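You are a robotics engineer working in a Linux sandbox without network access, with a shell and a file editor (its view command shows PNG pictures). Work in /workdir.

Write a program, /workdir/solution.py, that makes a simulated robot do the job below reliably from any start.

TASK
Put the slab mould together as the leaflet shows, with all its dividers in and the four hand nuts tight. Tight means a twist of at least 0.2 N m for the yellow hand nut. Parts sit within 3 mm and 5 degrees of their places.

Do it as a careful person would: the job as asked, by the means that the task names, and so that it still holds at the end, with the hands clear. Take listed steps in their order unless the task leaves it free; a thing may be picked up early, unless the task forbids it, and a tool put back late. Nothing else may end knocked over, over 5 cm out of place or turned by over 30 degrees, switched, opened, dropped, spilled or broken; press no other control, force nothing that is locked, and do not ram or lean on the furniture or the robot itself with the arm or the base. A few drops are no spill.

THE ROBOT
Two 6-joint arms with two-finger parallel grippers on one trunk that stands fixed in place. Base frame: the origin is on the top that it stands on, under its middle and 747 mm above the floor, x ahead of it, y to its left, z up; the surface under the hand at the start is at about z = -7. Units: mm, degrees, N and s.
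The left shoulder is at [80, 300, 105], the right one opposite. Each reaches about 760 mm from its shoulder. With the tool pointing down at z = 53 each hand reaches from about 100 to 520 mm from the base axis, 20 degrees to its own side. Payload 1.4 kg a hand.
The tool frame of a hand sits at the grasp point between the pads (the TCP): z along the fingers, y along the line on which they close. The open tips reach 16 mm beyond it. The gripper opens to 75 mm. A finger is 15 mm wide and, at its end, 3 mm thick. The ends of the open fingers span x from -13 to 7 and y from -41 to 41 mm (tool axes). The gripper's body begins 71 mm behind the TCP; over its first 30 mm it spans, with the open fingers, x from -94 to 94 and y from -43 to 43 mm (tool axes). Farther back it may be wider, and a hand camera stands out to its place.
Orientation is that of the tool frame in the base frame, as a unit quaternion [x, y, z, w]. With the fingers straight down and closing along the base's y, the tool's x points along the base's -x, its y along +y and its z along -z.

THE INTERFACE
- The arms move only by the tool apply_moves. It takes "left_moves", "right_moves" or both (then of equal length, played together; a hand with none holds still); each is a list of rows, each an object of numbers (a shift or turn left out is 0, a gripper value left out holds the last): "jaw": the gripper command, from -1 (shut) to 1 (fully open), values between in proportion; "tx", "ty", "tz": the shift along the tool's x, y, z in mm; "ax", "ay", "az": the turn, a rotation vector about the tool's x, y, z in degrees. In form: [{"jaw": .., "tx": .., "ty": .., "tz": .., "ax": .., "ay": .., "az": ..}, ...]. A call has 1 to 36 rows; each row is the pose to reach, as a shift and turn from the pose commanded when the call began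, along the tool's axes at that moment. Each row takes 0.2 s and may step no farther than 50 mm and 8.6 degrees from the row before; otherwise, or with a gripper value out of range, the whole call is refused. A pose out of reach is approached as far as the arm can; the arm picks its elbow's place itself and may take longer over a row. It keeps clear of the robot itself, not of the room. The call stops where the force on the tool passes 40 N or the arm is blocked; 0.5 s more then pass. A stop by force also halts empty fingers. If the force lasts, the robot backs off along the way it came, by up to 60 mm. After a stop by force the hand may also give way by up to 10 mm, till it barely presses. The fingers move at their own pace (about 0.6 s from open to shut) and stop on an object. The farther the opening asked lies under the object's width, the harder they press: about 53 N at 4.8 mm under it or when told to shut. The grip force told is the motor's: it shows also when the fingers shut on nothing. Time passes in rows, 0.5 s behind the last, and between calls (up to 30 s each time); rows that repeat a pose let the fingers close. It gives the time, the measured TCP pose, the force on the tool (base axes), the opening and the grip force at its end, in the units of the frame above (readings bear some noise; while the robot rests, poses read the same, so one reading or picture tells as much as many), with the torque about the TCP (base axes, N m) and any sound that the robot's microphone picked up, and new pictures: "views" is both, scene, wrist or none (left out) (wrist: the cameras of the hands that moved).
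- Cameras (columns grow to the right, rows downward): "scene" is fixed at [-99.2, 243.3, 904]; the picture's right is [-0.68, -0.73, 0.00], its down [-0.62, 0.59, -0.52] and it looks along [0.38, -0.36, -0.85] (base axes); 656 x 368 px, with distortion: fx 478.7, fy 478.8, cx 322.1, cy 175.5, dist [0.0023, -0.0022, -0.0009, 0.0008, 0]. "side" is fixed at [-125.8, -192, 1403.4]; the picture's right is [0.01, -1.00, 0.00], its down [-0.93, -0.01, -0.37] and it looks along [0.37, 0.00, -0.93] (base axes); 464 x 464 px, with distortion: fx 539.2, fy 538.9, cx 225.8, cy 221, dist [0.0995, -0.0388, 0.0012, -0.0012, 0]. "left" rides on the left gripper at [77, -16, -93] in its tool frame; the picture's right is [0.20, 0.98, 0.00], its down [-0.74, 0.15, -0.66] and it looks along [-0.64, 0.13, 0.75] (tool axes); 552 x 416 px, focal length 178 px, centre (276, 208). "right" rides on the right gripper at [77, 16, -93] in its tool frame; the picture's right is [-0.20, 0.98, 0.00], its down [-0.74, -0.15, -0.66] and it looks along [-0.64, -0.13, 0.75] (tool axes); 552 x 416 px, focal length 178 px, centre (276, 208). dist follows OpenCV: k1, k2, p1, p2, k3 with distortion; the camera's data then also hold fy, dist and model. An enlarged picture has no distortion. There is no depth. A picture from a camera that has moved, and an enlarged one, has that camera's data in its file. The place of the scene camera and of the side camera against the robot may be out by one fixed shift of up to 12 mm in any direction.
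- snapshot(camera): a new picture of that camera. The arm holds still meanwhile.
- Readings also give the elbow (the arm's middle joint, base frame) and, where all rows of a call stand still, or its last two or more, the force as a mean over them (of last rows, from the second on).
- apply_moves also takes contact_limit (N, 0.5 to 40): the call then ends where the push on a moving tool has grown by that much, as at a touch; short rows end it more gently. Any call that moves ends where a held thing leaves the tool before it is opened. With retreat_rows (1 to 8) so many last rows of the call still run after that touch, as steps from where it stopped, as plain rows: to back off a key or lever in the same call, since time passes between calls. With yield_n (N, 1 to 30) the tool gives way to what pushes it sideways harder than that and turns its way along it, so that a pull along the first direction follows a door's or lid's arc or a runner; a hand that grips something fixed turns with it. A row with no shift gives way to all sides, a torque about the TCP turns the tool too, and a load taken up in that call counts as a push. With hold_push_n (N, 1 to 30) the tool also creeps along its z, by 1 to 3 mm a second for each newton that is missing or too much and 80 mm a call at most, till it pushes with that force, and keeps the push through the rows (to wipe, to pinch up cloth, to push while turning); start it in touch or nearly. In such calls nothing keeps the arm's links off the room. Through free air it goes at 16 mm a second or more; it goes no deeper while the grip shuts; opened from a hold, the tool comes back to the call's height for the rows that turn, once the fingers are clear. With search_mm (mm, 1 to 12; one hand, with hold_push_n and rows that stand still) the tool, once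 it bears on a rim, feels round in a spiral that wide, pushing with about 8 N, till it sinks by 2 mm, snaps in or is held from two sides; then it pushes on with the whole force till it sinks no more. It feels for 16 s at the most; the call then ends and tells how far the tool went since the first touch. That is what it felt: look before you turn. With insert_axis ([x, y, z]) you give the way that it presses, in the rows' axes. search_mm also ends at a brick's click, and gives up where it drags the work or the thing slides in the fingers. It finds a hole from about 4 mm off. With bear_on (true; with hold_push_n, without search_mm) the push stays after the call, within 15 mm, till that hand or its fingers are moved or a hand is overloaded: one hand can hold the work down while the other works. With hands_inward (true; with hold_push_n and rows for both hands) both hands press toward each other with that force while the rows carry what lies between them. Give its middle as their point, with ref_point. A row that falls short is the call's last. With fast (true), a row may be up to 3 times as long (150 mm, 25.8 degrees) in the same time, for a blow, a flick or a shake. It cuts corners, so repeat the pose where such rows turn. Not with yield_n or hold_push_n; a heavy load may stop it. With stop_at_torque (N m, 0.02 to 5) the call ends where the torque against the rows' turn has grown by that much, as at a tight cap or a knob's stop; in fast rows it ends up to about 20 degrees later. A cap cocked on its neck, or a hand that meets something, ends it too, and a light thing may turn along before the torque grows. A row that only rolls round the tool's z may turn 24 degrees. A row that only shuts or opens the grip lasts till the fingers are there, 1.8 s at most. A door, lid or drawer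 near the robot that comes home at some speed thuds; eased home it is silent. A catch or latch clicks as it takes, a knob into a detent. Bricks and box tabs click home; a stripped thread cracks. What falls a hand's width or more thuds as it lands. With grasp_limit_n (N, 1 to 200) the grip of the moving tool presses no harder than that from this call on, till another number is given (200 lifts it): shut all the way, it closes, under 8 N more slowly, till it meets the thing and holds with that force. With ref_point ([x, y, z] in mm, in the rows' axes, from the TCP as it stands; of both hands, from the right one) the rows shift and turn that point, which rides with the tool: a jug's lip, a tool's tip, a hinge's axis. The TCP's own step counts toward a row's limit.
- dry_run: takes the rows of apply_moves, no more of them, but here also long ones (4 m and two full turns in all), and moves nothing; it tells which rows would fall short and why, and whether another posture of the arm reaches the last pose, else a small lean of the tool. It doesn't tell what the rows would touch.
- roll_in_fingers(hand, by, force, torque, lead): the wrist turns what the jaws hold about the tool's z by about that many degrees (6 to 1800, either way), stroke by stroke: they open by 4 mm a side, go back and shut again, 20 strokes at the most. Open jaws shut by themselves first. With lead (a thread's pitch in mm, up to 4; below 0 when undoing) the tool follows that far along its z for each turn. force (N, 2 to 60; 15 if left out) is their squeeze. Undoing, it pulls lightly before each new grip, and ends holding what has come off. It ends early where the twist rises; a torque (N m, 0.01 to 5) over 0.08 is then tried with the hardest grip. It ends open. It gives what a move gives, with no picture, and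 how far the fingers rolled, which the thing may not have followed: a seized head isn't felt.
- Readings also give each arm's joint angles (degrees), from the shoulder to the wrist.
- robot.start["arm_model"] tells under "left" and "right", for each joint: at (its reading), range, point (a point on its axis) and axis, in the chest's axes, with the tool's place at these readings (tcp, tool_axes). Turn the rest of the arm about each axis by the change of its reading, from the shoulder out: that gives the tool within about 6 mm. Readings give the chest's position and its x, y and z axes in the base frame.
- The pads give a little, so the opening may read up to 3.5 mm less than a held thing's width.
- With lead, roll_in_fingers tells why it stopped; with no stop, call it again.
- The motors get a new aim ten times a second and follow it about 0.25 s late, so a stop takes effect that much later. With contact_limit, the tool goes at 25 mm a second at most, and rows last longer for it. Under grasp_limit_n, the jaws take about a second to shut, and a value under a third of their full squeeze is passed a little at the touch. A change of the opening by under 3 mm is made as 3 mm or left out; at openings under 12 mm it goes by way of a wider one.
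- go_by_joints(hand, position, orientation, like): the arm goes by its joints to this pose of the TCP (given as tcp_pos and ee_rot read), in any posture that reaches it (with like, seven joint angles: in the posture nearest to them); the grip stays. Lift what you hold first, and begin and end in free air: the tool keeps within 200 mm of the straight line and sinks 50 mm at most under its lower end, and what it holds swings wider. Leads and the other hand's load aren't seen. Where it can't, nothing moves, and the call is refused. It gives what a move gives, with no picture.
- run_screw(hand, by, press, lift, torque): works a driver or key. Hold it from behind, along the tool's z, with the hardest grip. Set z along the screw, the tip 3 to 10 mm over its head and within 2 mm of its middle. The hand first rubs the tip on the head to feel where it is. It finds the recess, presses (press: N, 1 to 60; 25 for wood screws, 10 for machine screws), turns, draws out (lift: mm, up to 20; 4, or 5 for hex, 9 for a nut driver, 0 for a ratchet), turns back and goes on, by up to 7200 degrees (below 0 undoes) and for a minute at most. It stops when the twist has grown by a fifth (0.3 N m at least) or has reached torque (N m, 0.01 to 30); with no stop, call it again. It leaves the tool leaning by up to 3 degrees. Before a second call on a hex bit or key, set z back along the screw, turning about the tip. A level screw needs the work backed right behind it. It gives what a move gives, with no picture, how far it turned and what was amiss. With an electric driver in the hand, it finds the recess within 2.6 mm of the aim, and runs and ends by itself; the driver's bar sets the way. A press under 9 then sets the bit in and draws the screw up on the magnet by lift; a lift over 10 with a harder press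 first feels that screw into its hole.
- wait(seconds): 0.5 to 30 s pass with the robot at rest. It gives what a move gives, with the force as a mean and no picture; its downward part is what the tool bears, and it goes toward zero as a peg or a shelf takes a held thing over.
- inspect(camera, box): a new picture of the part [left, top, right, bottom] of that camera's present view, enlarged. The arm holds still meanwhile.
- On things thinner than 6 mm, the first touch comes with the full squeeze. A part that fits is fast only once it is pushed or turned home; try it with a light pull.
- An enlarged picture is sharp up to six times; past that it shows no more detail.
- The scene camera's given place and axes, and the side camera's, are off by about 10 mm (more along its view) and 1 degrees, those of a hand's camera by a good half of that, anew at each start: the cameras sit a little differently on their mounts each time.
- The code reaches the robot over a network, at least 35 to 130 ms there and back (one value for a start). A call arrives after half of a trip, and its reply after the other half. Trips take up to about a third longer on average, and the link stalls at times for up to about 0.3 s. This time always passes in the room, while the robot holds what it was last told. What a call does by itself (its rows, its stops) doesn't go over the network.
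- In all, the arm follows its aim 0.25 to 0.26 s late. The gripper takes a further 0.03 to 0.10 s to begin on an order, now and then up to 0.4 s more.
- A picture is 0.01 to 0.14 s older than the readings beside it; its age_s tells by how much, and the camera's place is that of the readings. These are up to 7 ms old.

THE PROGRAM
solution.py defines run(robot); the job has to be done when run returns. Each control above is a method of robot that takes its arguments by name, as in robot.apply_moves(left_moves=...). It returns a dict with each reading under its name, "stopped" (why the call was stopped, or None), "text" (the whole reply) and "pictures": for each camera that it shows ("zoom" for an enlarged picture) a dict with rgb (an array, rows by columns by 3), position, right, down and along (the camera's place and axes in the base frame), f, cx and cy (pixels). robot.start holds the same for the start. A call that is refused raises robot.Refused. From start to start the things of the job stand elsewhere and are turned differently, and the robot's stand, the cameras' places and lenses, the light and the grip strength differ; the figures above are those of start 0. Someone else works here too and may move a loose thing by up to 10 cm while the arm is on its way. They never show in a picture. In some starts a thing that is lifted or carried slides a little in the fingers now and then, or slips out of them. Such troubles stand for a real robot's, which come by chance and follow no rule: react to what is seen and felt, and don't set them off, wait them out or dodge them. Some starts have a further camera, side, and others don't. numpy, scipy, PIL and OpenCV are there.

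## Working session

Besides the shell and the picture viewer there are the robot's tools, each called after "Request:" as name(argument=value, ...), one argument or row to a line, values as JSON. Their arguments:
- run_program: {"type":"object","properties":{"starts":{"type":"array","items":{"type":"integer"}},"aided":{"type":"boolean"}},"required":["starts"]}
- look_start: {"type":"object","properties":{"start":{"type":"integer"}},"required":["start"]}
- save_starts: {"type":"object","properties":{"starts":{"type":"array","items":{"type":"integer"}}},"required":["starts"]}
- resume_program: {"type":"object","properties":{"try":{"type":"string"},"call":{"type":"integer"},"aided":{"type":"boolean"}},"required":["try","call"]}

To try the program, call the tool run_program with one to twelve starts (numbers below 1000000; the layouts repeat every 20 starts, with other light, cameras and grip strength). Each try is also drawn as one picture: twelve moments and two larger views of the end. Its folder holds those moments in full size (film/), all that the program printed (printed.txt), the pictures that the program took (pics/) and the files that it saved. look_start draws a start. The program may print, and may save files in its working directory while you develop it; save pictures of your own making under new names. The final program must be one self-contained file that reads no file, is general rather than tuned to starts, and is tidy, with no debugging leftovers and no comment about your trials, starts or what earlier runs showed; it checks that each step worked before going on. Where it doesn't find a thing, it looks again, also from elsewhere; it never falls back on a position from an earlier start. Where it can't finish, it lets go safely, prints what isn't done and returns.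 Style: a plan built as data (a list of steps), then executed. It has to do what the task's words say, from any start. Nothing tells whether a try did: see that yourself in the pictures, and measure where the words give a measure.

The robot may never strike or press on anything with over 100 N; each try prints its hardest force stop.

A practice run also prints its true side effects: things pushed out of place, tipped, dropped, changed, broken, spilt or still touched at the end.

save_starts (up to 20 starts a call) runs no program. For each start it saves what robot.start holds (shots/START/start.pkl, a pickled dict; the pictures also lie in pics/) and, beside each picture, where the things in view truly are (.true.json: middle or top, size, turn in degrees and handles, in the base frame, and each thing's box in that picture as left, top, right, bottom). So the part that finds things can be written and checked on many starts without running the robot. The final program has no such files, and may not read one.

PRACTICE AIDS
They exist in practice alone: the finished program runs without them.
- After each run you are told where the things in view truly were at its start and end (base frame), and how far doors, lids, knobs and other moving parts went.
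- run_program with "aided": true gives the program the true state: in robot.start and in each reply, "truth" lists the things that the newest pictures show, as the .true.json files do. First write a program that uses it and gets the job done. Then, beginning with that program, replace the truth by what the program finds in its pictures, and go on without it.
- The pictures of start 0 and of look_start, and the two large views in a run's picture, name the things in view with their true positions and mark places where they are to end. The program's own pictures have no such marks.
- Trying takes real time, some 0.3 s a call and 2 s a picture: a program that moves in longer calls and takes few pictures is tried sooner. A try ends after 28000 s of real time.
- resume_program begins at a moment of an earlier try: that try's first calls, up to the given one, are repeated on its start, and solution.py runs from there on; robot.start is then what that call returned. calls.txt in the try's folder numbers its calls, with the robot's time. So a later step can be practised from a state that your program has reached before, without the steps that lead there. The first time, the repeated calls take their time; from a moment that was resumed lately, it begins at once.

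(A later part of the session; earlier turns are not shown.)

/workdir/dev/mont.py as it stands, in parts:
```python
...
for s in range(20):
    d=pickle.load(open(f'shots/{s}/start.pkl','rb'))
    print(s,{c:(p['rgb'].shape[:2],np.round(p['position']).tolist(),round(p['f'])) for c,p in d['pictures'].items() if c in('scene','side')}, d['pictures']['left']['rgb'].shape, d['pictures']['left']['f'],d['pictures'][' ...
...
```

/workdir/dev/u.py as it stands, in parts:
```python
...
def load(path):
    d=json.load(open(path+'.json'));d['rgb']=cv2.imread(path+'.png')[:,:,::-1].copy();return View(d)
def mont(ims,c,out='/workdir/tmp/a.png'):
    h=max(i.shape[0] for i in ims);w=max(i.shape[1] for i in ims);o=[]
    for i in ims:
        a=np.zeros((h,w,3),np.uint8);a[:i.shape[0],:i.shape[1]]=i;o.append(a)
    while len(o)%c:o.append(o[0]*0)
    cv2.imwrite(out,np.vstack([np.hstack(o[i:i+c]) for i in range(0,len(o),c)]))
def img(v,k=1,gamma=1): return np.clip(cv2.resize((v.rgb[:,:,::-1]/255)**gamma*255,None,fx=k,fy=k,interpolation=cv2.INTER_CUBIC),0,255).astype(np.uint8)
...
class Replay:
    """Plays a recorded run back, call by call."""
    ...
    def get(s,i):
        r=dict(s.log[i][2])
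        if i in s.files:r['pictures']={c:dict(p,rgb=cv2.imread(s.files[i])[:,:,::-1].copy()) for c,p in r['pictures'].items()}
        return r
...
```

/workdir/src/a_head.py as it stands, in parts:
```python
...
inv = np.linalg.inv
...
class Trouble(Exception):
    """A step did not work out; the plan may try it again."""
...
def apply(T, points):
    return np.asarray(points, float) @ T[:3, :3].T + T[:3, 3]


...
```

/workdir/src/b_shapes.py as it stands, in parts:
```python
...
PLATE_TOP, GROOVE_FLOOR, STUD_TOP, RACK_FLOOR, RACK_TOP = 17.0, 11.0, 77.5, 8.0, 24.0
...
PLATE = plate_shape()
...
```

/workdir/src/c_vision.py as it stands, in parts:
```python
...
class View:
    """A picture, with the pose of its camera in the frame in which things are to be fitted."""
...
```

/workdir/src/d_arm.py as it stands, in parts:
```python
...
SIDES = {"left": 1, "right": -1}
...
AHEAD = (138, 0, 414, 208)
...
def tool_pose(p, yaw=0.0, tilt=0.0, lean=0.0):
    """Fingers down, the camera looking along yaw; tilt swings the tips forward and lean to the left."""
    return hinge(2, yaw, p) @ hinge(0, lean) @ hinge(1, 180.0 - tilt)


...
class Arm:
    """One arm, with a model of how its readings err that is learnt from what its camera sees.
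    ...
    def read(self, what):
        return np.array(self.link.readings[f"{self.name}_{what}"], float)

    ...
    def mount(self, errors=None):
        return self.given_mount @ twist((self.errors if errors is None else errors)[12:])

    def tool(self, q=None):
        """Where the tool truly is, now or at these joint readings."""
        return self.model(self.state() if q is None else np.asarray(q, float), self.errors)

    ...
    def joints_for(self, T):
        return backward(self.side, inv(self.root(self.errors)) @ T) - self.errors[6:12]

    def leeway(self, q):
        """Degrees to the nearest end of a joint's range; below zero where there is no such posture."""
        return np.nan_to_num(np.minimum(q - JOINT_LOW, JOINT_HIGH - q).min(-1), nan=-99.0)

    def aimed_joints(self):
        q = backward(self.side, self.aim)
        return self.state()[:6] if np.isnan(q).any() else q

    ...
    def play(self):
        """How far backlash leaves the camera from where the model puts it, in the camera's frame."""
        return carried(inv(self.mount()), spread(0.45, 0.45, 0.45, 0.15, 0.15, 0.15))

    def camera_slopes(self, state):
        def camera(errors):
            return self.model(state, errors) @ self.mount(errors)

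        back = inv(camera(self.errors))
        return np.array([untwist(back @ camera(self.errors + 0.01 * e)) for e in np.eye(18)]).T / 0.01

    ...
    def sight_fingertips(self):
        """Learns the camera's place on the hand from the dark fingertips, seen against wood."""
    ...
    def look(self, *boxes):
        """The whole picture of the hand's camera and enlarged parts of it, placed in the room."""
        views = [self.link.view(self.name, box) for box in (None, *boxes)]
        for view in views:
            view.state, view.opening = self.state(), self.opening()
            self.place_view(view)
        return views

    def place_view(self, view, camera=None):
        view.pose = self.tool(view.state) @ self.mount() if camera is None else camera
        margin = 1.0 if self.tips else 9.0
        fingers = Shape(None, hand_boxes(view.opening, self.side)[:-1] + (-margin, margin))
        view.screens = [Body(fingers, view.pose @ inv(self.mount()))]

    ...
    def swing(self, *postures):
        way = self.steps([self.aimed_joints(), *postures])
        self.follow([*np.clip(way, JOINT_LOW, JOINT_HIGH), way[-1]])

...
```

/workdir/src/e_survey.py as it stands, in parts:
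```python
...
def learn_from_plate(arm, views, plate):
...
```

```bash
cd /workdir && cat src/e_survey.py dev/build.py dev/rec.py dev/m1.py dev/u.py dev/m.py
```

```text
# ---------------------------------------------------------------- finding the plate and learning the arms

class Grid:
    """Square cells over the table; the first index runs along x."""

    def __init__(self, cell, low=(-40, -920), high=(780, 920)):
        self.cell, self.low = cell, np.array(low, float)
        self.xy = np.stack(np.meshgrid(*[np.arange(a, b, cell) for a, b in zip(low, high)], indexing="ij"), -1)
        self.shape = self.xy.shape[:2]

    def points(self, z):
        return np.dstack([self.xy, np.full(self.shape, z)])

    def place(self, index):
        return self.low + self.cell * np.asarray(index, float)

    def at(self, values, xy):
        index = np.clip(np.round((xy[..., :2] - self.low) / self.cell).astype(int), 0, np.subtract(self.shape, 1))
        return values[index[..., 0], index[..., 1]]


def hue_sat_value(rgb):
    return np.moveaxis(cv2.cvtColor(np.asarray(rgb, np.float32), cv2.COLOR_RGB2HSV), -1, 0)


def plate_in(view):
    """The plate's rough pose in a fixed camera's picture: the largest patch of bright wood of its size."""
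    grid = Grid(4.0, (0, -650), (700, 650))
    pixels = view.project(grid.points(PLATE_TOP))
    hue, sat, value = hue_sat_value(view.colours(pixels))
    wood = (np.abs(hue - 38) < 11) & (sat > 0.28) & view.shows(pixels)
    if wood.sum() < 500:
        return []
    wood = (wood * np.minimum(value / np.percentile(value[wood], 70), 1) ** 2).astype(np.float32)
    span = np.arange(-55, 56) * grid.cell
    patch = np.stack(np.meshgrid(span, span, [0], indexing="ij"), -1)[:, :, 0]
    found = []
    for yaw in range(0, 180, 2):
        x, y, _ = np.abs(np.moveaxis(apply(turn(z=-yaw), patch), -1, 0))
        groove = ((np.abs(y - 86.5) < 8) & (x < 151)) | ((np.abs(x - 115.5) < 8) & (y < 80))
        pattern = np.where((x < 162) & (y < 106), 1.0 - 2.5 * groove, -1.0 * ((x < 178) & (y < 122)))
        match = cv2.filter2D(wood, -1, pattern.astype(np.float32), borderType=cv2.BORDER_CONSTANT)
        found.append((match.max(), yaw, np.unravel_index(match.argmax(), grid.shape)))
    return [shift(*grid.place(index)) @ turn(z=yaw) for _, yaw, index in sorted(found, reverse=True)[:3]]


def box_round(view, points, margin):
    pixels = view.project(points)
    return np.r_[np.maximum(pixels.min(0) - margin, 0), np.minimum(pixels.max(0) + margin, view.size)]


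def corners(shape):
    return np.array(list(itertools.product(*zip(shape.low, shape.high))))


def find_plate(link):
    fits = []
    for camera in link.fixed_cameras:
        view = link.view(camera)
        guesses = plate_in(view)
        if guesses:
            close = link.view(camera, box_round(view, apply(guesses[0], corners(PLATE)), 12))
            fits += [fit_pose([close], [Body(PLATE, np.eye(4))], guess, spread(8, 8, 0.1, 0.6, 0.6, 2))
                     for guess in guesses]
    fits = [fit for fit in fits if fit.support > 0.4]
    if not fits:
        return None
    best = max(fits, key=lambda fit: fit.support).pose
    return shift(*best[:2, 3]) @ turn(z=yaw_of(best))


def locate_camera(arm, views, bodies, frame, doubt=2.0):
    """Fits bodies of known pose to the hand's views. Gives the fit, and the camera's pose that follows from it."""
    to_frame = inv(frame) @ views[0].pose
    fit = fit_pose(views, bodies, frame, carried(to_frame, doubt * arm.camera_cov(views[0].state)))
    return fit, frame @ inv(fit.pose) @ views[0].pose


def learn_from_plate(arm, views, plate):
    bodies = [Body(PLATE, np.eye(4))]
    for view in views:
        arm.place_view(view)
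    fit, camera = locate_camera(arm, views, bodies, plate, 1.0 if len(arm.sightings) < 1 else 3.0)
    for view in views:
        arm.place_view(view, camera)
        view.screens.append(Body(STUD_SET, plate))
    fit = fit_pose(views, bodies, plate, spread(20, 20, 20, 8, 8, 8), search=False)
    if fit.support < 0.72 or fit.count < (350 if len(arm.sightings) < 2 else 200):
        return False
    to_camera = inv(camera) @ fit.pose
    arm.add_sighting(views[0].state, plate @ inv(to_camera), carried(to_camera, fit.cov))
    return True


def plate_viewpoints(arm, plate):
    """Postures well above everything on the table from which the hand's camera sees much of the plate."""
    rng = np.random.default_rng(0)
    count = 6000
    places = rng.uniform((190, -220, 135), (390, 220, 200), (count, 3))
    places[:, 1] += np.clip(plate[1, 3] + 60 * arm.side, 300 * arm.side - 300, 300 * arm.side + 300)
    T = tool_pose(places, rng.uniform(-150, 150, count), rng.uniform(-8, 28, count), rng.uniform(-15, 15, count))
    q = arm.joints_for(T)
    marks = np.c_[apply(plate, PLATE.samples[::12, 0]), np.ones(len(PLATE.samples[::12]))]
    x, y, z, _ = np.moveaxis(inv(T @ arm.mount()) @ marks.T, 1, 0)
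    seen = ((np.abs(x) < 1.2 * z) & (y > -1.1 * z) & (y < -0.2 * z)).mean(1)
    seen[(arm.leeway(q) < 3) | (q[:, 1] < -25)] = 0
    best = np.argsort(-seen)[:150]
    return q[best[seen[best] > 0.6 * seen.max()]]


def learn_arm(arm, plate):
    """Looks at the plate from the postures that tell most, till the arm's errors are known."""
    postures = list(plate_viewpoints(arm, plate))
    if not postures:
        raise Trouble(f"the {arm.name} hand can't get a view of the plate")
    slopes = [arm.camera_slopes(q) for q in postures]
    arm.jaw = 50.0
    for _ in range(min(24, len(postures))):
        gain = [np.linalg.slogdet(J @ arm.errors_cov @ J.T + arm.play())[1] for J in slopes]
        behind = np.array([behind_fingertips(arm, q, plate) for q in postures])
        if not arm.sightings:
            choice = 0
        elif len(arm.sightings) >= 3 and len(arm.tips) < 4:
            choice = int(behind.argmin())
        else:
            choice = int(np.argmax(gain))
        slopes.pop(choice)
        goal = postures.pop(choice)
        arm.swing((arm.aimed_joints() + goal) / 2 - (0, 8, 0, 0, 0, 0), goal)
        if learn_from_plate(arm, arm.look(AHEAD), plate) and behind[choice] < 0 and len(arm.tips) < 6:
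            arm.sight_fingertips()
        if len(arm.sightings) >= 10 and len(arm.tips) >= 4:
            return
    if len(arm.sightings) < 6:
        raise Trouble(f"the {arm.name} hand's camera did not make out the plate")


def behind_fingertips(arm, q, plate):
    """How far beyond the plate's safe inside the camera looks past the fingertips."""
    T = inv(plate) @ arm.tool(q)
    eye = (T @ arm.mount())[:3, 3]
    rays = apply(T, [(5, s * 30, z) for s in (1, -1) for z in (22, -5)]) - eye
    spots = eye + rays * (PLATE_TOP - eye[2]) / np.minimum(rays[:, 2:], -1e-3)
    return (np.abs(spots[:, :2]) - (158, 102)).max()
import sys,glob
s=''.join(open(f).read() for f in sorted(glob.glob('/workdir/src/[a-y]_*.py')))
if len(sys.argv)>1:
    s=s.replace('\ndef run(robot):','\ndef real_run(robot):')+open('/workdir/dev/rec.py').read()+''.join(open(a).read() if a.endswith('.py') else a+'\n' for a in sys.argv[1:])
compile(s,'solution.py','exec');open('/workdir/solution.py','w').write(s);print(len(s.split('\n')),'lines')

# ======== DEV ONLY ========
import pickle as _pk, time as _time, traceback as _tb
np.set_printoptions(suppress=True,precision=2,linewidth=170)
class Rec:
    def __init__(s,robot):
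        s.robot=robot;s.start=robot.start;s.Refused=robot.Refused;s.log=[];s.t0=_time.time()
        s.first=s.strip(robot.start)
    def strip(s,r):
        o=dict(r)
        if r.get('pictures'):o['pictures']={c:{k:v for k,v in p.items() if k!='rgb'} for c,p in r['pictures'].items()}
        return o
    def __getattr__(s,name):
        def f(**k):
            try:r=getattr(s.robot,name)(**k)
            except s.robot.Refused as e:
                s.log.append((name,k,{'refused':str(e)}));print('#',len(s.log),'REFUSED',e);raise
            s.log.append((name,k,s.strip(r)))
            if name not in('snapshot','inspect'):
                ex=[l for l in r['text'].split('\n') if not l.startswith(('left_','right_','chest','time','truth')) and 'joints allow' not in l]
                if ex:print('#',len(s.log),r.get('time'),ex)
            return r
        return f
    def save(s):
        _pk.dump((s.first,s.log),open('log.pkl','wb'));print('real s',round(_time.time()-s.t0),'cpu',round(_time.process_time()),'calls',len(s.log))
def run(robot):
    global REC
    REC=Rec(robot)
    try: dev_main(REC)
    except Exception: _tb.print_exc()
    finally: REC.save()
def dev_main(robot):
    link=Link(robot);link.act('wait',seconds=0.5)
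    arms=[Arm(link,n) for n in SIDES]
    park=lambda a:np.array([-60,-20,108,85,90,0.])
    for a in arms:
        q=a.aimed_joints();a.swing(np.r_[q[0],-10,100,85,90,q[5]],park(a))
    plate=find_plate(link);print('plate',plate[:2,3],yaw_of(plate))
    out={'plate':plate}
    for a in arms:
        learn_arm(a,plate)
        r=a.misfit(a.errors);print(a.name,len(a.sightings),len(a.tips),a.errors,'\n tips',r[21:21+2*len(a.tips)],'chi',np.square(r[-6*len(a.sightings):].reshape(-1,6)).sum(1))
        a.jaw=75;V=[]
        q=a.aimed_joints();a.swing(np.r_[q[0],0,85,85,90,q[5]])
        for ring,azs in (((12,63,85),(70,35,0,-35,-70)),((-22,112,85),(-80,-40,0,40,80))):
            for az in azs:
                a.swing(np.array([az,*ring,90,0.]));n=len(robot.log)
                V+=[(n+i,v.state,v.opening) for i,v in enumerate(a.look(AHEAD))]
        a.swing(park(a))
        out[a.name]=dict(errors=a.errors,cov=a.errors_cov,sightings=a.sightings,tips=a.tips,mount=a.given_mount,V=V)
    _pk.dump(out,open('survey.pkl','wb'))
import sys,glob,pickle,json,time
for _f in sorted(glob.glob('/workdir/src/[a-y]_*.py')): exec(compile(open(_f).read(),_f,'exec'))
np.set_printoptions(suppress=True,linewidth=170,precision=2)
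def load(path):
    d=json.load(open(path+'.json'));d['rgb']=cv2.imread(path+'.png')[:,:,::-1].copy();return View(d)
def mont(ims,c,out='/workdir/tmp/a.png'):
    h=max(i.shape[0] for i in ims);w=max(i.shape[1] for i in ims);o=[]
    for i in ims:
        a=np.zeros((h,w,3),np.uint8);a[:i.shape[0],:i.shape[1]]=i;o.append(a)
    while len(o)%c:o.append(o[0]*0)
    cv2.imwrite(out,np.vstack([np.hstack(o[i:i+c]) for i in range(0,len(o),c)]))
def img(v,k=1,gamma=1): return np.clip(cv2.resize((v.rgb[:,:,::-1]/255)**gamma*255,None,fx=k,fy=k,interpolation=cv2.INTER_CUBIC),0,255).astype(np.uint8)
def dots(im,px,col=(0,255,0),k=1,r=10):
    for p in px:
        if np.abs(p).max()<5000:cv2.circle(im,tuple(np.round(((p+.5)*k-.5)*16).astype(int).tolist()),r,col,-1,cv2.LINE_AA,4)
    return im
def draw(v,bodies,X,im=None,k=1,txt=None):
    if im is None: im=img(v,k)
    e=Edges(v,bodies,X)
    if len(e.points):
        pl,st=e.candidates(3,2);ok=np.abs(pl).min(1)<.8
        dots(im,e.pixels[ok],(0,255,0),k);dots(im,e.pixels[~ok],(0,0,255),k)
    if txt:cv2.putText(im,txt,(3,14),0,.5,(0,255,255),1)
    return im
def rect(v,X,z,x0,x1,y0,y1,k,axes=(0,1,2)):
    A,B=np.meshgrid(np.arange(x0,x1,1/k),np.arange(y1,y0,-1/k));P=np.zeros(A.shape+(3,));P[...,axes[0]]=A;P[...,axes[1]]=B;P[...,axes[2]]=z
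    px=v.project(apply(X,P));return (v.colours(px)[:,:,::-1]*v.shows(px,0)[...,None]).astype(np.uint8).copy()
def bundle(groups,make,g,free,rounds=3,pri=None):
    """groups: list of [views,X]; make(g)->Shape with the same cut topology."""
    g=np.array(g,float)
    for it in range(rounds):
        sh=make(g);B=[Body(sh,np.eye(4))];H=np.eye(len(free))*1e-2;b=np.zeros(len(free));dc=[];sup=[]
        for j in free:
            e=g.copy();e[j]+=.01;dc.append([(c2-c)/.01 for c,c2 in zip(cuts(sh),cuts(make(e)))])
        for G in groups:
            f=fit_pose(G[0],B,G[1],spread(2,2,2,1,1,1),search=False);G[1]=f.pose;sup.append(f.support);A=[];r=[];w=[]
            for v in G[0]:
                e=Edges(v,B,G[1])
                if not len(e.points):continue
                m,J=e.offsets(G[1]);gap,wt=nearest_steps(*e.candidates(4,3),m,1.5 if it<rounds-2 else .8)
                Jg=np.stack([(J[:,:3]*np.stack([np.interp(e.points[:,a],cuts(sh)[a],d[a]) for a in range(3)],1)).sum(1) for d in dc],1)
                A.append(np.c_[J,Jg]);r.append(gap);w.append(wt)
            if not A:continue
            A,r,w=map(np.concatenate,(A,r,w));M=A.T@(A*w[:,None]);y=A.T@(w*r);K=M[6:,:6]@inv(M[:6,:6]+np.eye(6)*1e-2)
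            H+=M[6:,6:]-K@M[:6,6:];b+=y[6:]-K@y[:6]
        g[free]+=np.linalg.solve(H,b);print(g,round(np.mean(sup),3))
    print('sd',np.sqrt(np.diag(inv(H))));return g
def cuts(sh): return [np.unique(sh.boxes[:,a].round(6)) for a in range(3)]
def pv(l): return View(list(l['pics'].values())[0])
def grid(im,x0,y1,k,st=5):
    for a in range(-1000,1000,st):
        X=int(round((a-x0)*k));Y=int(round((y1-a)*k))
        if 0<=X<im.shape[1]:im[::5,X]=(255,0,0);cv2.putText(im,str(a),(X,10),0,.35,(0,255,0))
        if 0<=Y<im.shape[0]:im[Y,::5]=(255,0,0);cv2.putText(im,str(a),(0,Y),0,.35,(0,255,0))
    return im
class Replay:
    """Plays a recorded run back, call by call."""
    class Refused(Exception):pass
    def __init__(s,run):
        s.dir=glob.glob(f'/workdir/runs/{run}*')[0];s.start,s.log=pickle.load(open(s.dir+'/log.pkl','rb'));s.i=0
        fs=sorted(glob.glob(s.dir+'/pics/*.png'),key=lambda f:int(f.split('/')[-1].split('_')[0]))
        idx=[i for i,l in enumerate(s.log) if l[2].get('pictures')];s.files=dict(zip(idx,fs[-len(idx):]))
    def get(s,i):
        r=dict(s.log[i][2])
        if i in s.files:r['pictures']={c:dict(p,rgb=cv2.imread(s.files[i])[:,:,::-1].copy()) for c,p in r['pictures'].items()}
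        return r
    def __getattr__(s,name):
        def f(**k):
            assert s.log[s.i][0]==name,(s.i,s.log[s.i][0],name);s.i+=1;return s.get(s.i-1)
        return f
import sys,cv2,numpy as np
# montage: out cols files...
out=sys.argv[1];c=int(sys.argv[2]);fs=sys.argv[3:]
ims=[cv2.imread(f) for f in fs]
h=max(i.shape[0] for i in ims);w=max(i.shape[1] for i in ims)
o=[]
for f,i in zip(fs,ims):
    a=np.zeros((h,w,3),np.uint8);a[:i.shape[0],:i.shape[1]]=i;cv2.putText(a,f.split('/')[-1][:-4],(3,14),0,.5,(0,255,0),1);o.append(a)
while len(o)%c:o.append(o[0]*0)
cv2.imwrite(out,np.vstack([np.hstack(o[i:i+c]) for i in range(0,len(o),c)]))
```

View /workdir/start0/pics/000_scene.png

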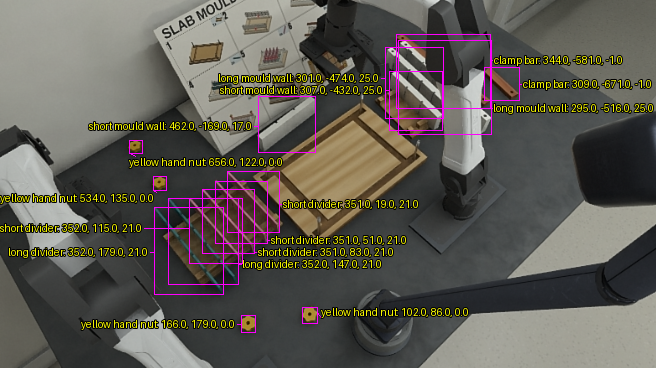

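Request:
run_program(
  starts=[0],
)

```text
start 0: the program ran to its end; ended at 180 s after 217 calls; force stops 0; side effects: none; picture: runs/009_start0/film.png
truly, at the start (base frame, mm): long mould wall middle [295.0, -516.0, 25.0], turned -8.0 degrees; short mould wall middle [307.0, -432.0, 25.0], turned -8.0 degrees; long mould wall middle [301.0, -474.0, 25.0], turned -8.0 degrees; short mould wall middle [462.0, -169.0, 17.0], turned -88.0 degrees; long divider middle [352.0, 179.0, 21.0], turned -1.0 degrees; long divider middle [352.0, 147.0, 21.0], turned -1.0 degrees; short divider middle [352.0, 115.0, 21.0], turned -1.0 degrees; short divider middle [351.0, 83.0, 21.0], turned -1.0 degrees; short divider middle [351.0, 51.0, 21.0], turned -1.0 degrees; short divider middle [351.0, 19.0, 21.0], turned -1.0 degrees; clamp bar middle [344.0, -581.0, -1.0], turned -3.0 degrees; clamp bar middle [309.0, -671.0, -1.0], turned 168.0 degrees; yellow hand nut middle [656.0, 122.0, 0.0], turned 48.0 degrees; yellow hand nut middle [534.0, 135.0, 0.0], turned -132.0 degrees; yellow hand nut middle [102.0, 86.0, 0.0], turned 29.0 degrees; yellow hand nut middle [166.0, 179.0, 0.0], turned -8.0 degrees
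truly, at the end (base frame, mm): long mould wall middle [295.0, -516.0, 25.0], turned -8.0 degrees; short mould wall middle [307.0, -432.0, 25.0], turned -8.0 degrees; long mould wall middle [301.0, -474.0, 25.0], turned -8.0 degrees; short mould wall middle [462.0, -169.0, 17.0], turned -88.0 degrees; long divider middle [352.0, 179.0, 21.0], turned -1.0 degrees; long divider middle [352.0, 147.0, 21.0], turned -1.0 degrees; short divider middle [352.0, 115.0, 21.0], turned -1.0 degrees; short divider middle [351.0, 83.0, 21.0], turned -1.0 degrees; short divider middle [351.0, 51.0, 21.0], turned -1.0 degrees; short divider middle [351.0, 19.0, 21.0], turned -1.0 degrees; clamp bar middle [344.0, -581.0, -1.0], turned -3.0 degrees; clamp bar middle [309.0, -671.0, -1.0], turned 168.0 degrees; yellow hand nut middle [656.0, 122.0, 0.0], turned 48.0 degrees; yellow hand nut middle [534.0, 135.0, 0.0], turned -132.0 degrees; yellow hand nut middle [102.0, 86.0, 0.0], turned 29.0 degrees; yellow hand nut middle [166.0, 179.0, 0.0], turned -8.0 degrees
plate [ 280.84 -171.46] 87.6721733360736
left 24 0 [-9.13 18.66  7.52  0.66 -0.25  0.08  0.04 -0.1   0.25 -0.42 -2.26  5.94 -3.43  4.13  6.86  0.42  0.15  0.07] 
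 tips [] chi [2.34 2.74 0.18 5.85 0.5  0.67 2.58 2.99 9.45 1.66 1.74 5.11 2.35 8.48 2.09 4.99 1.27 2.98 0.56 1.06 1.71 6.01 1.68 3.63]
right 24 0 [-40.39  10.25   5.72  -0.16  -0.23  -0.24  -0.22  -0.38   0.96  -7.1   -0.55  -2.66   5.53   2.81  10.1    0.12  -0.01  -0.13] 
 tips [] chi [1.19 6.52 4.53 3.57 2.72 1.17 5.46 1.21 4.56 1.87 1.04 9.18 3.13 3.59 0.74 3.5  1.27 1.48 2.04 5.   8.1  1.88 3.08 2.23]
real s 145 cpu 9 calls 217
```

```bash
cd /workdir && cat > tmp/t.py <<'E'
exec(open('/workdir/dev/u.py').read())
R=Replay('009')
idx=[i for i,l in enumerate(R.log) if l[0]=='inspect' and l[1]['box'][0]==172]
print(idx)
ims=[]
for i in idx[:6]:
    v=View(R.get(i)['pictures']['zoom']);print(v.size,v.f,v.centre);ims.append(img(v,0.7))
if ims:mont(ims,3)
E
python3 tmp/t.py
```

```text
[]
```

View /workdir/tmp/a.png

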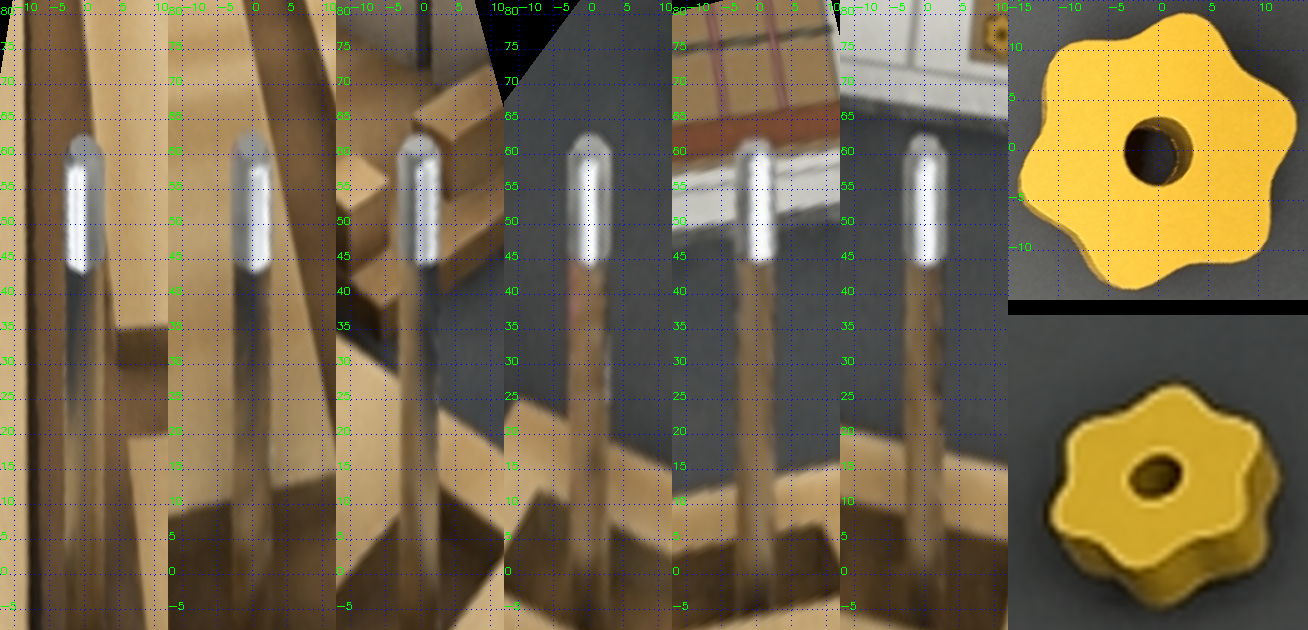

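```bash
cd /workdir && cat >> dev/u.py <<'E'
def offline_arm(name,d):
    a=Arm.__new__(Arm);a.name=name;a.side=SIDES[name];a.given_mount=d['mount'];a.errors=d['errors'];a.errors_cov=d['cov'];a.sightings=list(d['sightings']);a.tips=list(d['tips']);a.jaw=75.;return a
def survey(run):
    R=Replay(run);S=pickle.load(open(R.dir+'/survey.pkl','rb'));arms={n:offline_arm(n,S[n]) for n in SIDES};V=[]
    for n,a in arms.items():
        for i,st,op in S[n]['V']:
            v=View(list(R.get(i)['pictures'].values())[0]);v.state,v.opening,v.arm=st,op,a;a.place_view(v);V.append(v)
    return R,S,arms,V
E
cat > tmp/t.py <<'E'
exec(open('/workdir/dev/u.py').read())
R,S,arms,V=survey('009')
print([tuple(v.size) for v in V[:2]])
mont([img(v,.6) for v in V[::2]],5)
E
python3 tmp/t.py
```

```text
[(np.int64(552), np.int64(416)), (np.int64(552), np.int64(416))]
```

View /workdir/tmp/a.png

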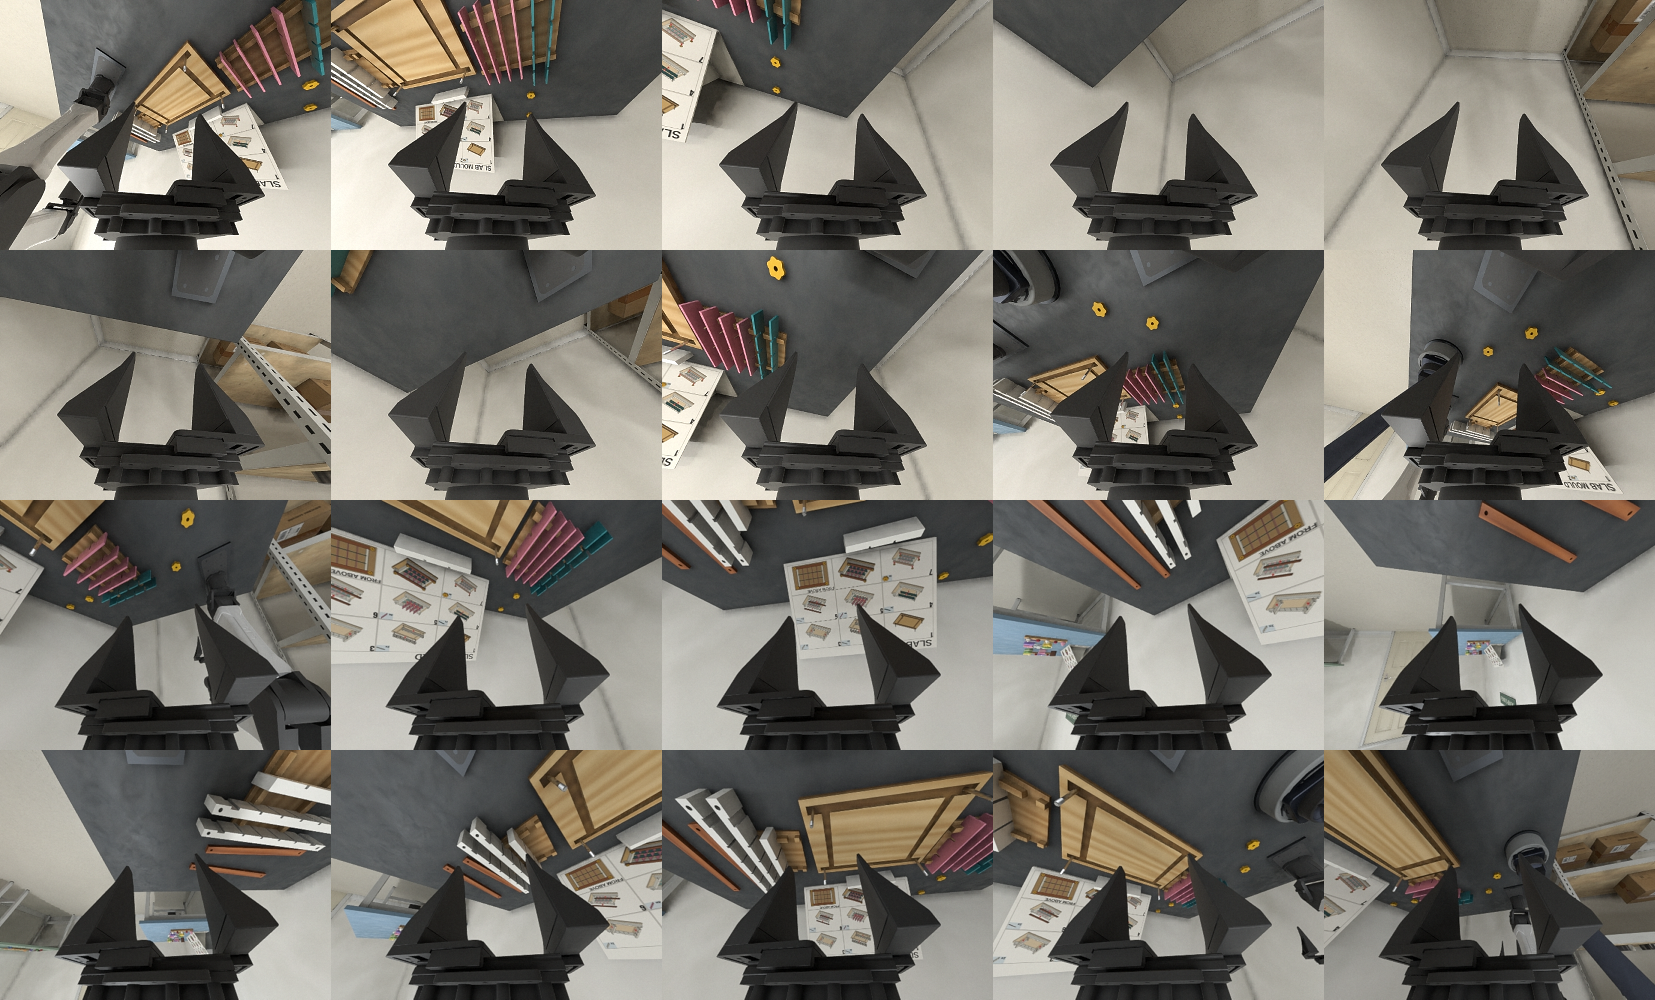

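```bash
cd /workdir && ls shots/0 shots/0/pics 2>/dev/null; cat dev/plan.py; cat > tmp/t.py <<'E'
exec(open('/workdir/dev/u.py').read())
for k,rng in enumerate((range(1,10),range(10,19))):
    ims=[]
    for s in rng:
        d=pickle.load(open(f'shots/{s}/start.pkl','rb'));v=View(d['pictures']['scene']);im=img(v,640/v.size[0]);cv2.putText(im,str(s),(3,20),0,.7,(0,255,0),2);ims.append(im)
    mont(ims,3,f'tmp/a{k}.png')
E
python3 tmp/t.py
```

```text
shots/0:
pics
start.pkl

shots/0/pics:
000_left.json
000_left.png
000_left.true.json
000_right.json
000_right.png
000_right.true.json
000_scene.json
000_scene.png
000_scene.true.json
000_side.json
000_side.png
000_side.true.json
import pickle,numpy as np,cv2,json,glob
def things(s):
    T={}
    for f in glob.glob(f'shots/{s}/pics/*.true.json'):
        for t in json.load(open(f))['things']:
            T[(t['name'],tuple(t['centre']))]=t
    return list(T.values())
if __name__=='__main__':
  ims=[]
  for s in range(20):
    im=np.full((260,500,3),40,np.uint8)
    P=lambda x,y:(int(250-y*0.28),int(235-x*0.28))
    T=things(s)
    for t in T:
        c=np.array(t['centre'][:2]);a=np.radians(t['yaw']);u=np.array([np.cos(a),np.sin(a)]);v=np.array([-u[1],u[0]])
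        L,W=t['size'][:2]
        col={'long m':(255,255,255),'short ':(200,200,200),'long d':(200,200,0),'clamp ':(0,100,255),'yellow':(0,255,255)}.get(t['name'][:6],(0,255,0))
        if t['name']=='short divider':col=(180,100,255)
        cv2.fillPoly(im,[np.array([P(*(c+i*u*L/2+j*v*W/2)) for i,j in((1,1),(1,-1),(-1,-1),(-1,1))])],col)
    for y in(300,-300):
        cv2.circle(im,P(60,y),4,(0,0,255),-1);cv2.circle(im,P(60,y),int(500*.28),(0,0,155),1);cv2.circle(im,P(60,y),int(150*.28),(0,0,155),1)
    cv2.putText(im,str(s),(5,20),0,.7,(255,255,0),2);cv2.rectangle(im,(0,0),(499,259),(99,99,99))
    ims.append(im)
    print(s,len(T),sorted(set((t['name'],tuple(t['size'])) for t in T if t['name'] not in('yellow hand nut',))) if s==0 else '', [t['name'] for t in T if t['tilt']], min(t['foot_top_z'][0] for t in T), len(set((t['name'],tuple(t['size'])) for t in T)), [ (int(t['centre'][0]),int(t['centre'][1])) for t in T if 'nut' in t['name']])
  cv2.imwrite('tmp/plan.png',np.vstack([np.hstack(ims[i*4:i*4+4]) for i in range(5)]))
  print(set((t['name'],tuple(t['size'])) for s in range(20) for t in things(s)))
```

View /workdir/tmp/a0.png

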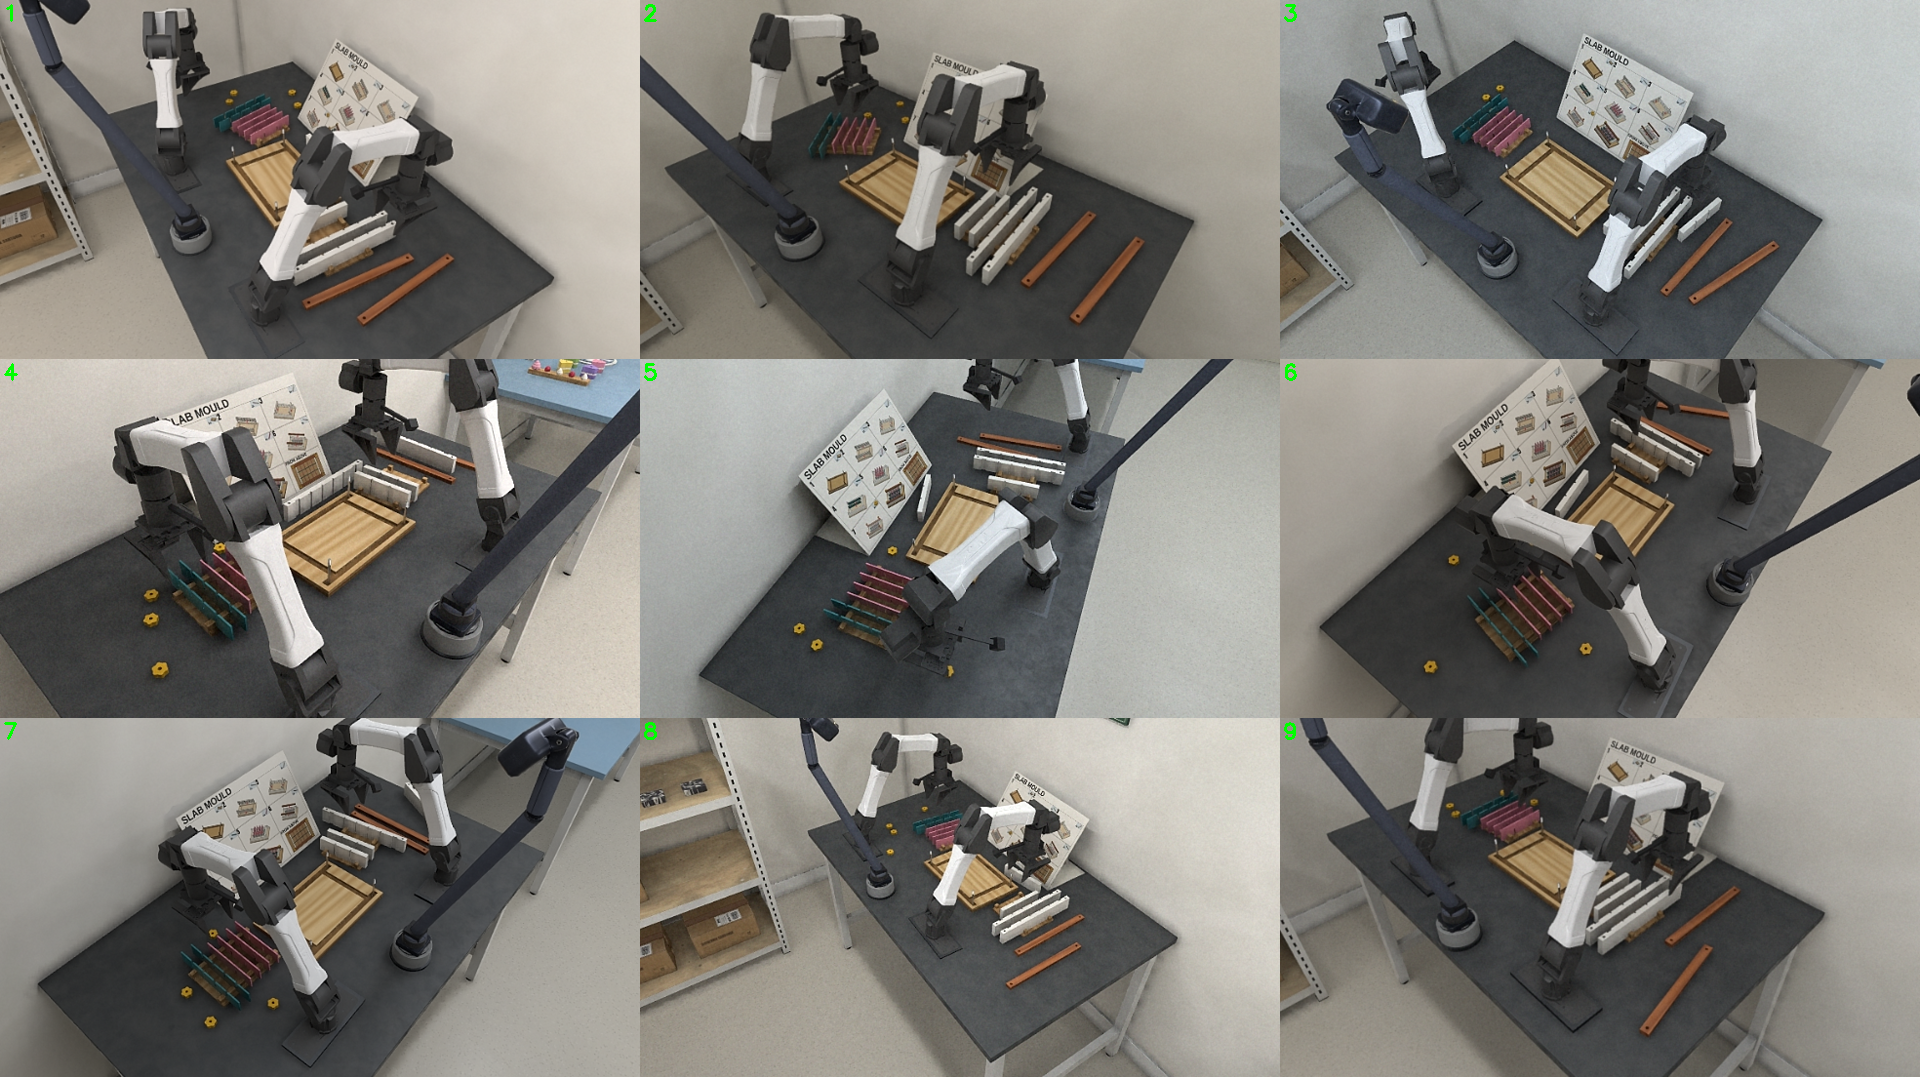

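View /workdir/tmp/a1.png

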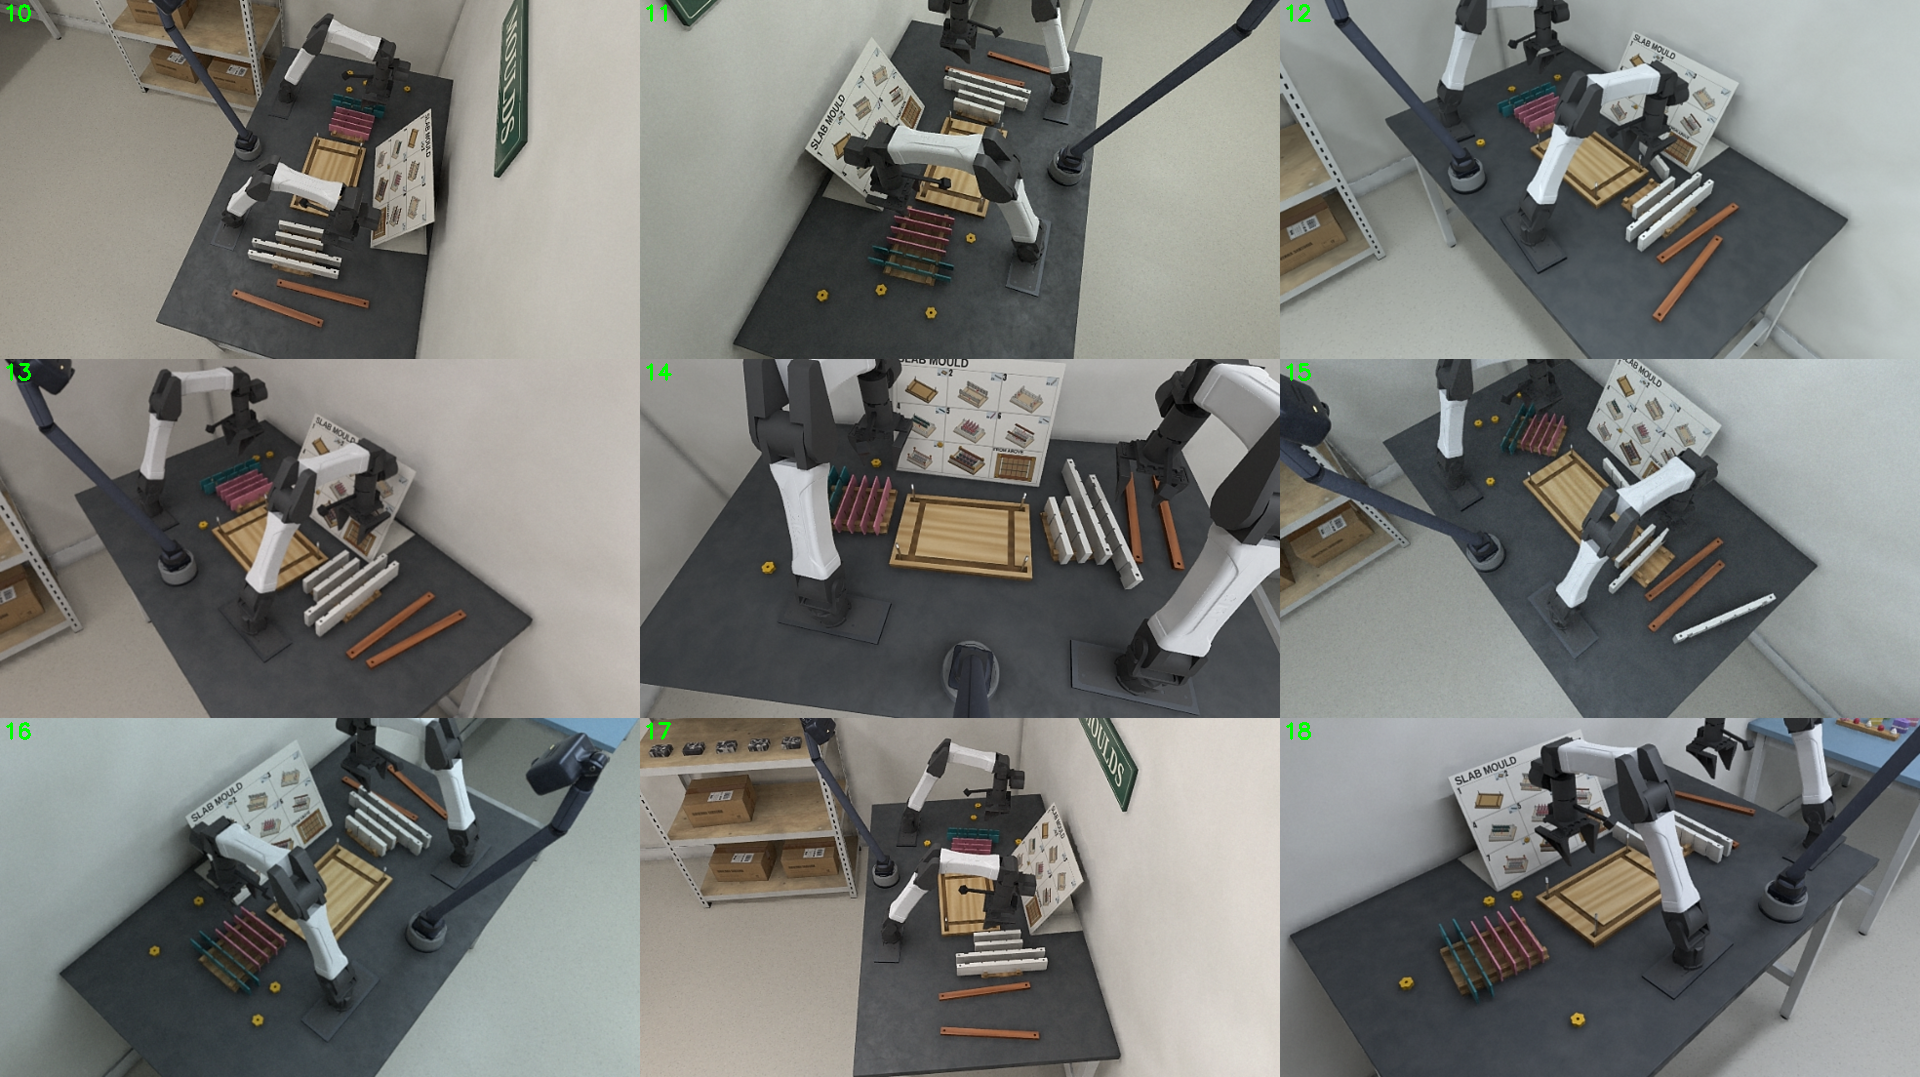

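```bash
cd /workdir && python3 - <<'E'
s=open('src/e_survey.py').read()
a=s.index('def plate_viewpoints')
s=s[:a]+'''def high_postures(arm, plate):
    """Many postures with the hand well above everything on the table, on the plate's side of the arm."""
    rng = np.random.default_rng(0)
    count = 6000
    places = rng.uniform((170, -220, 135), (390, 220, 200), (count, 3))
    places[:, 1] += np.clip(plate[1, 3] + 60 * arm.side, 300 * arm.side - 300, 300 * arm.side + 300)
    T = tool_pose(places, rng.uniform(-150, 150, count), rng.uniform(-8, 28, count), rng.uniform(-15, 15, count))
    q = arm.joints_for(T)
    return q[(arm.leeway(q) > 3) & (q[:, 1] > -25)]


def plate_viewpoints(arm, plate):
    """The high postures from which the hand's camera sees most of the plate."""
    q = high_postures(arm, plate)
    marks = np.c_[apply(plate, PLATE.samples[::12, 0]), np.ones(len(PLATE.samples[::12]))]
    x, y, z, _ = np.moveaxis(inv(arm.tool(q) @ arm.mount()) @ marks.T, 1, 0)
    seen = ((np.abs(x) < 1.2 * z) & (y > -1.1 * z) & (y < -0.2 * z)).mean(1)
    best = np.argsort(-seen)[:150]
    return list(q[best[seen[best] > 0.6 * seen.max()]])


def fingertip_viewpoints(arm, plate):
    """The high postures in which the hand's camera sees the fingertips against the plate."""
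    q = high_postures(arm, plate)
    T = inv(plate) @ arm.tool(q)
    eye = (T @ arm.mount())[:, :3, 3:]
    rays = (T @ np.array([(5, s * 30, z, 1) for s in (1, -1) for z in (22, -5)]).T)[:, :3] - eye
    spots = eye + rays * (PLATE_TOP - eye[:, 2:]) / np.minimum(rays[:, 2:], -1e-3)
    return q[np.argsort((np.abs(spots[:, :2]) - [[107], [78]]).max((1, 2)))[:6]]


def learn_arm(arm, plate):
    """Looks at the plate from the postures that tell most, till the arm's errors are known."""
    def sight_from(posture):
        arm.swing((arm.aimed_joints() + posture) / 2 - (0, 8, 0, 0, 0, 0), posture)
        return learn_from_plate(arm, arm.look(AHEAD), plate)

    postures = plate_viewpoints(arm, plate)
    slopes = [arm.camera_slopes(q) for q in postures]
    arm.jaw = 50.0
    for _ in range(min(24, len(postures))):
        gain = [np.linalg.slogdet(J @ arm.errors_cov @ J.T + arm.play())[1] for J in slopes]
        choice = int(np.argmax(gain)) if arm.sightings else 0
        slopes.pop(choice)
        sight_from(postures.pop(choice))
        if len(arm.sightings) >= 10:
            break
    if len(arm.sightings) < 6:
        raise Trouble(f"the {arm.name} hand's camera did not make out the plate")
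    for posture in fingertip_viewpoints(arm, plate):
        sight_from(posture)
        if arm.sight_fingertips():
            break
'''
open('src/e_survey.py','w').write(s)
s=open('dev/m1.py').read()
s=s.replace("(((12,63,85),(70,35,0,-35,-70)),((-22,112,85),(-80,-40,0,40,80)))","(((22,68,85),(70,42,14,-14,-42,-70)),((-22,112,85),(-75,-25,25,75)))")
s=s.replace("    out={'plate':plate}\n","    out={'plate':plate}\n")
open('dev/m1.py','w').write(s)
E
python3 dev/build.py dev/m1.py
```

```text
856 lines
```

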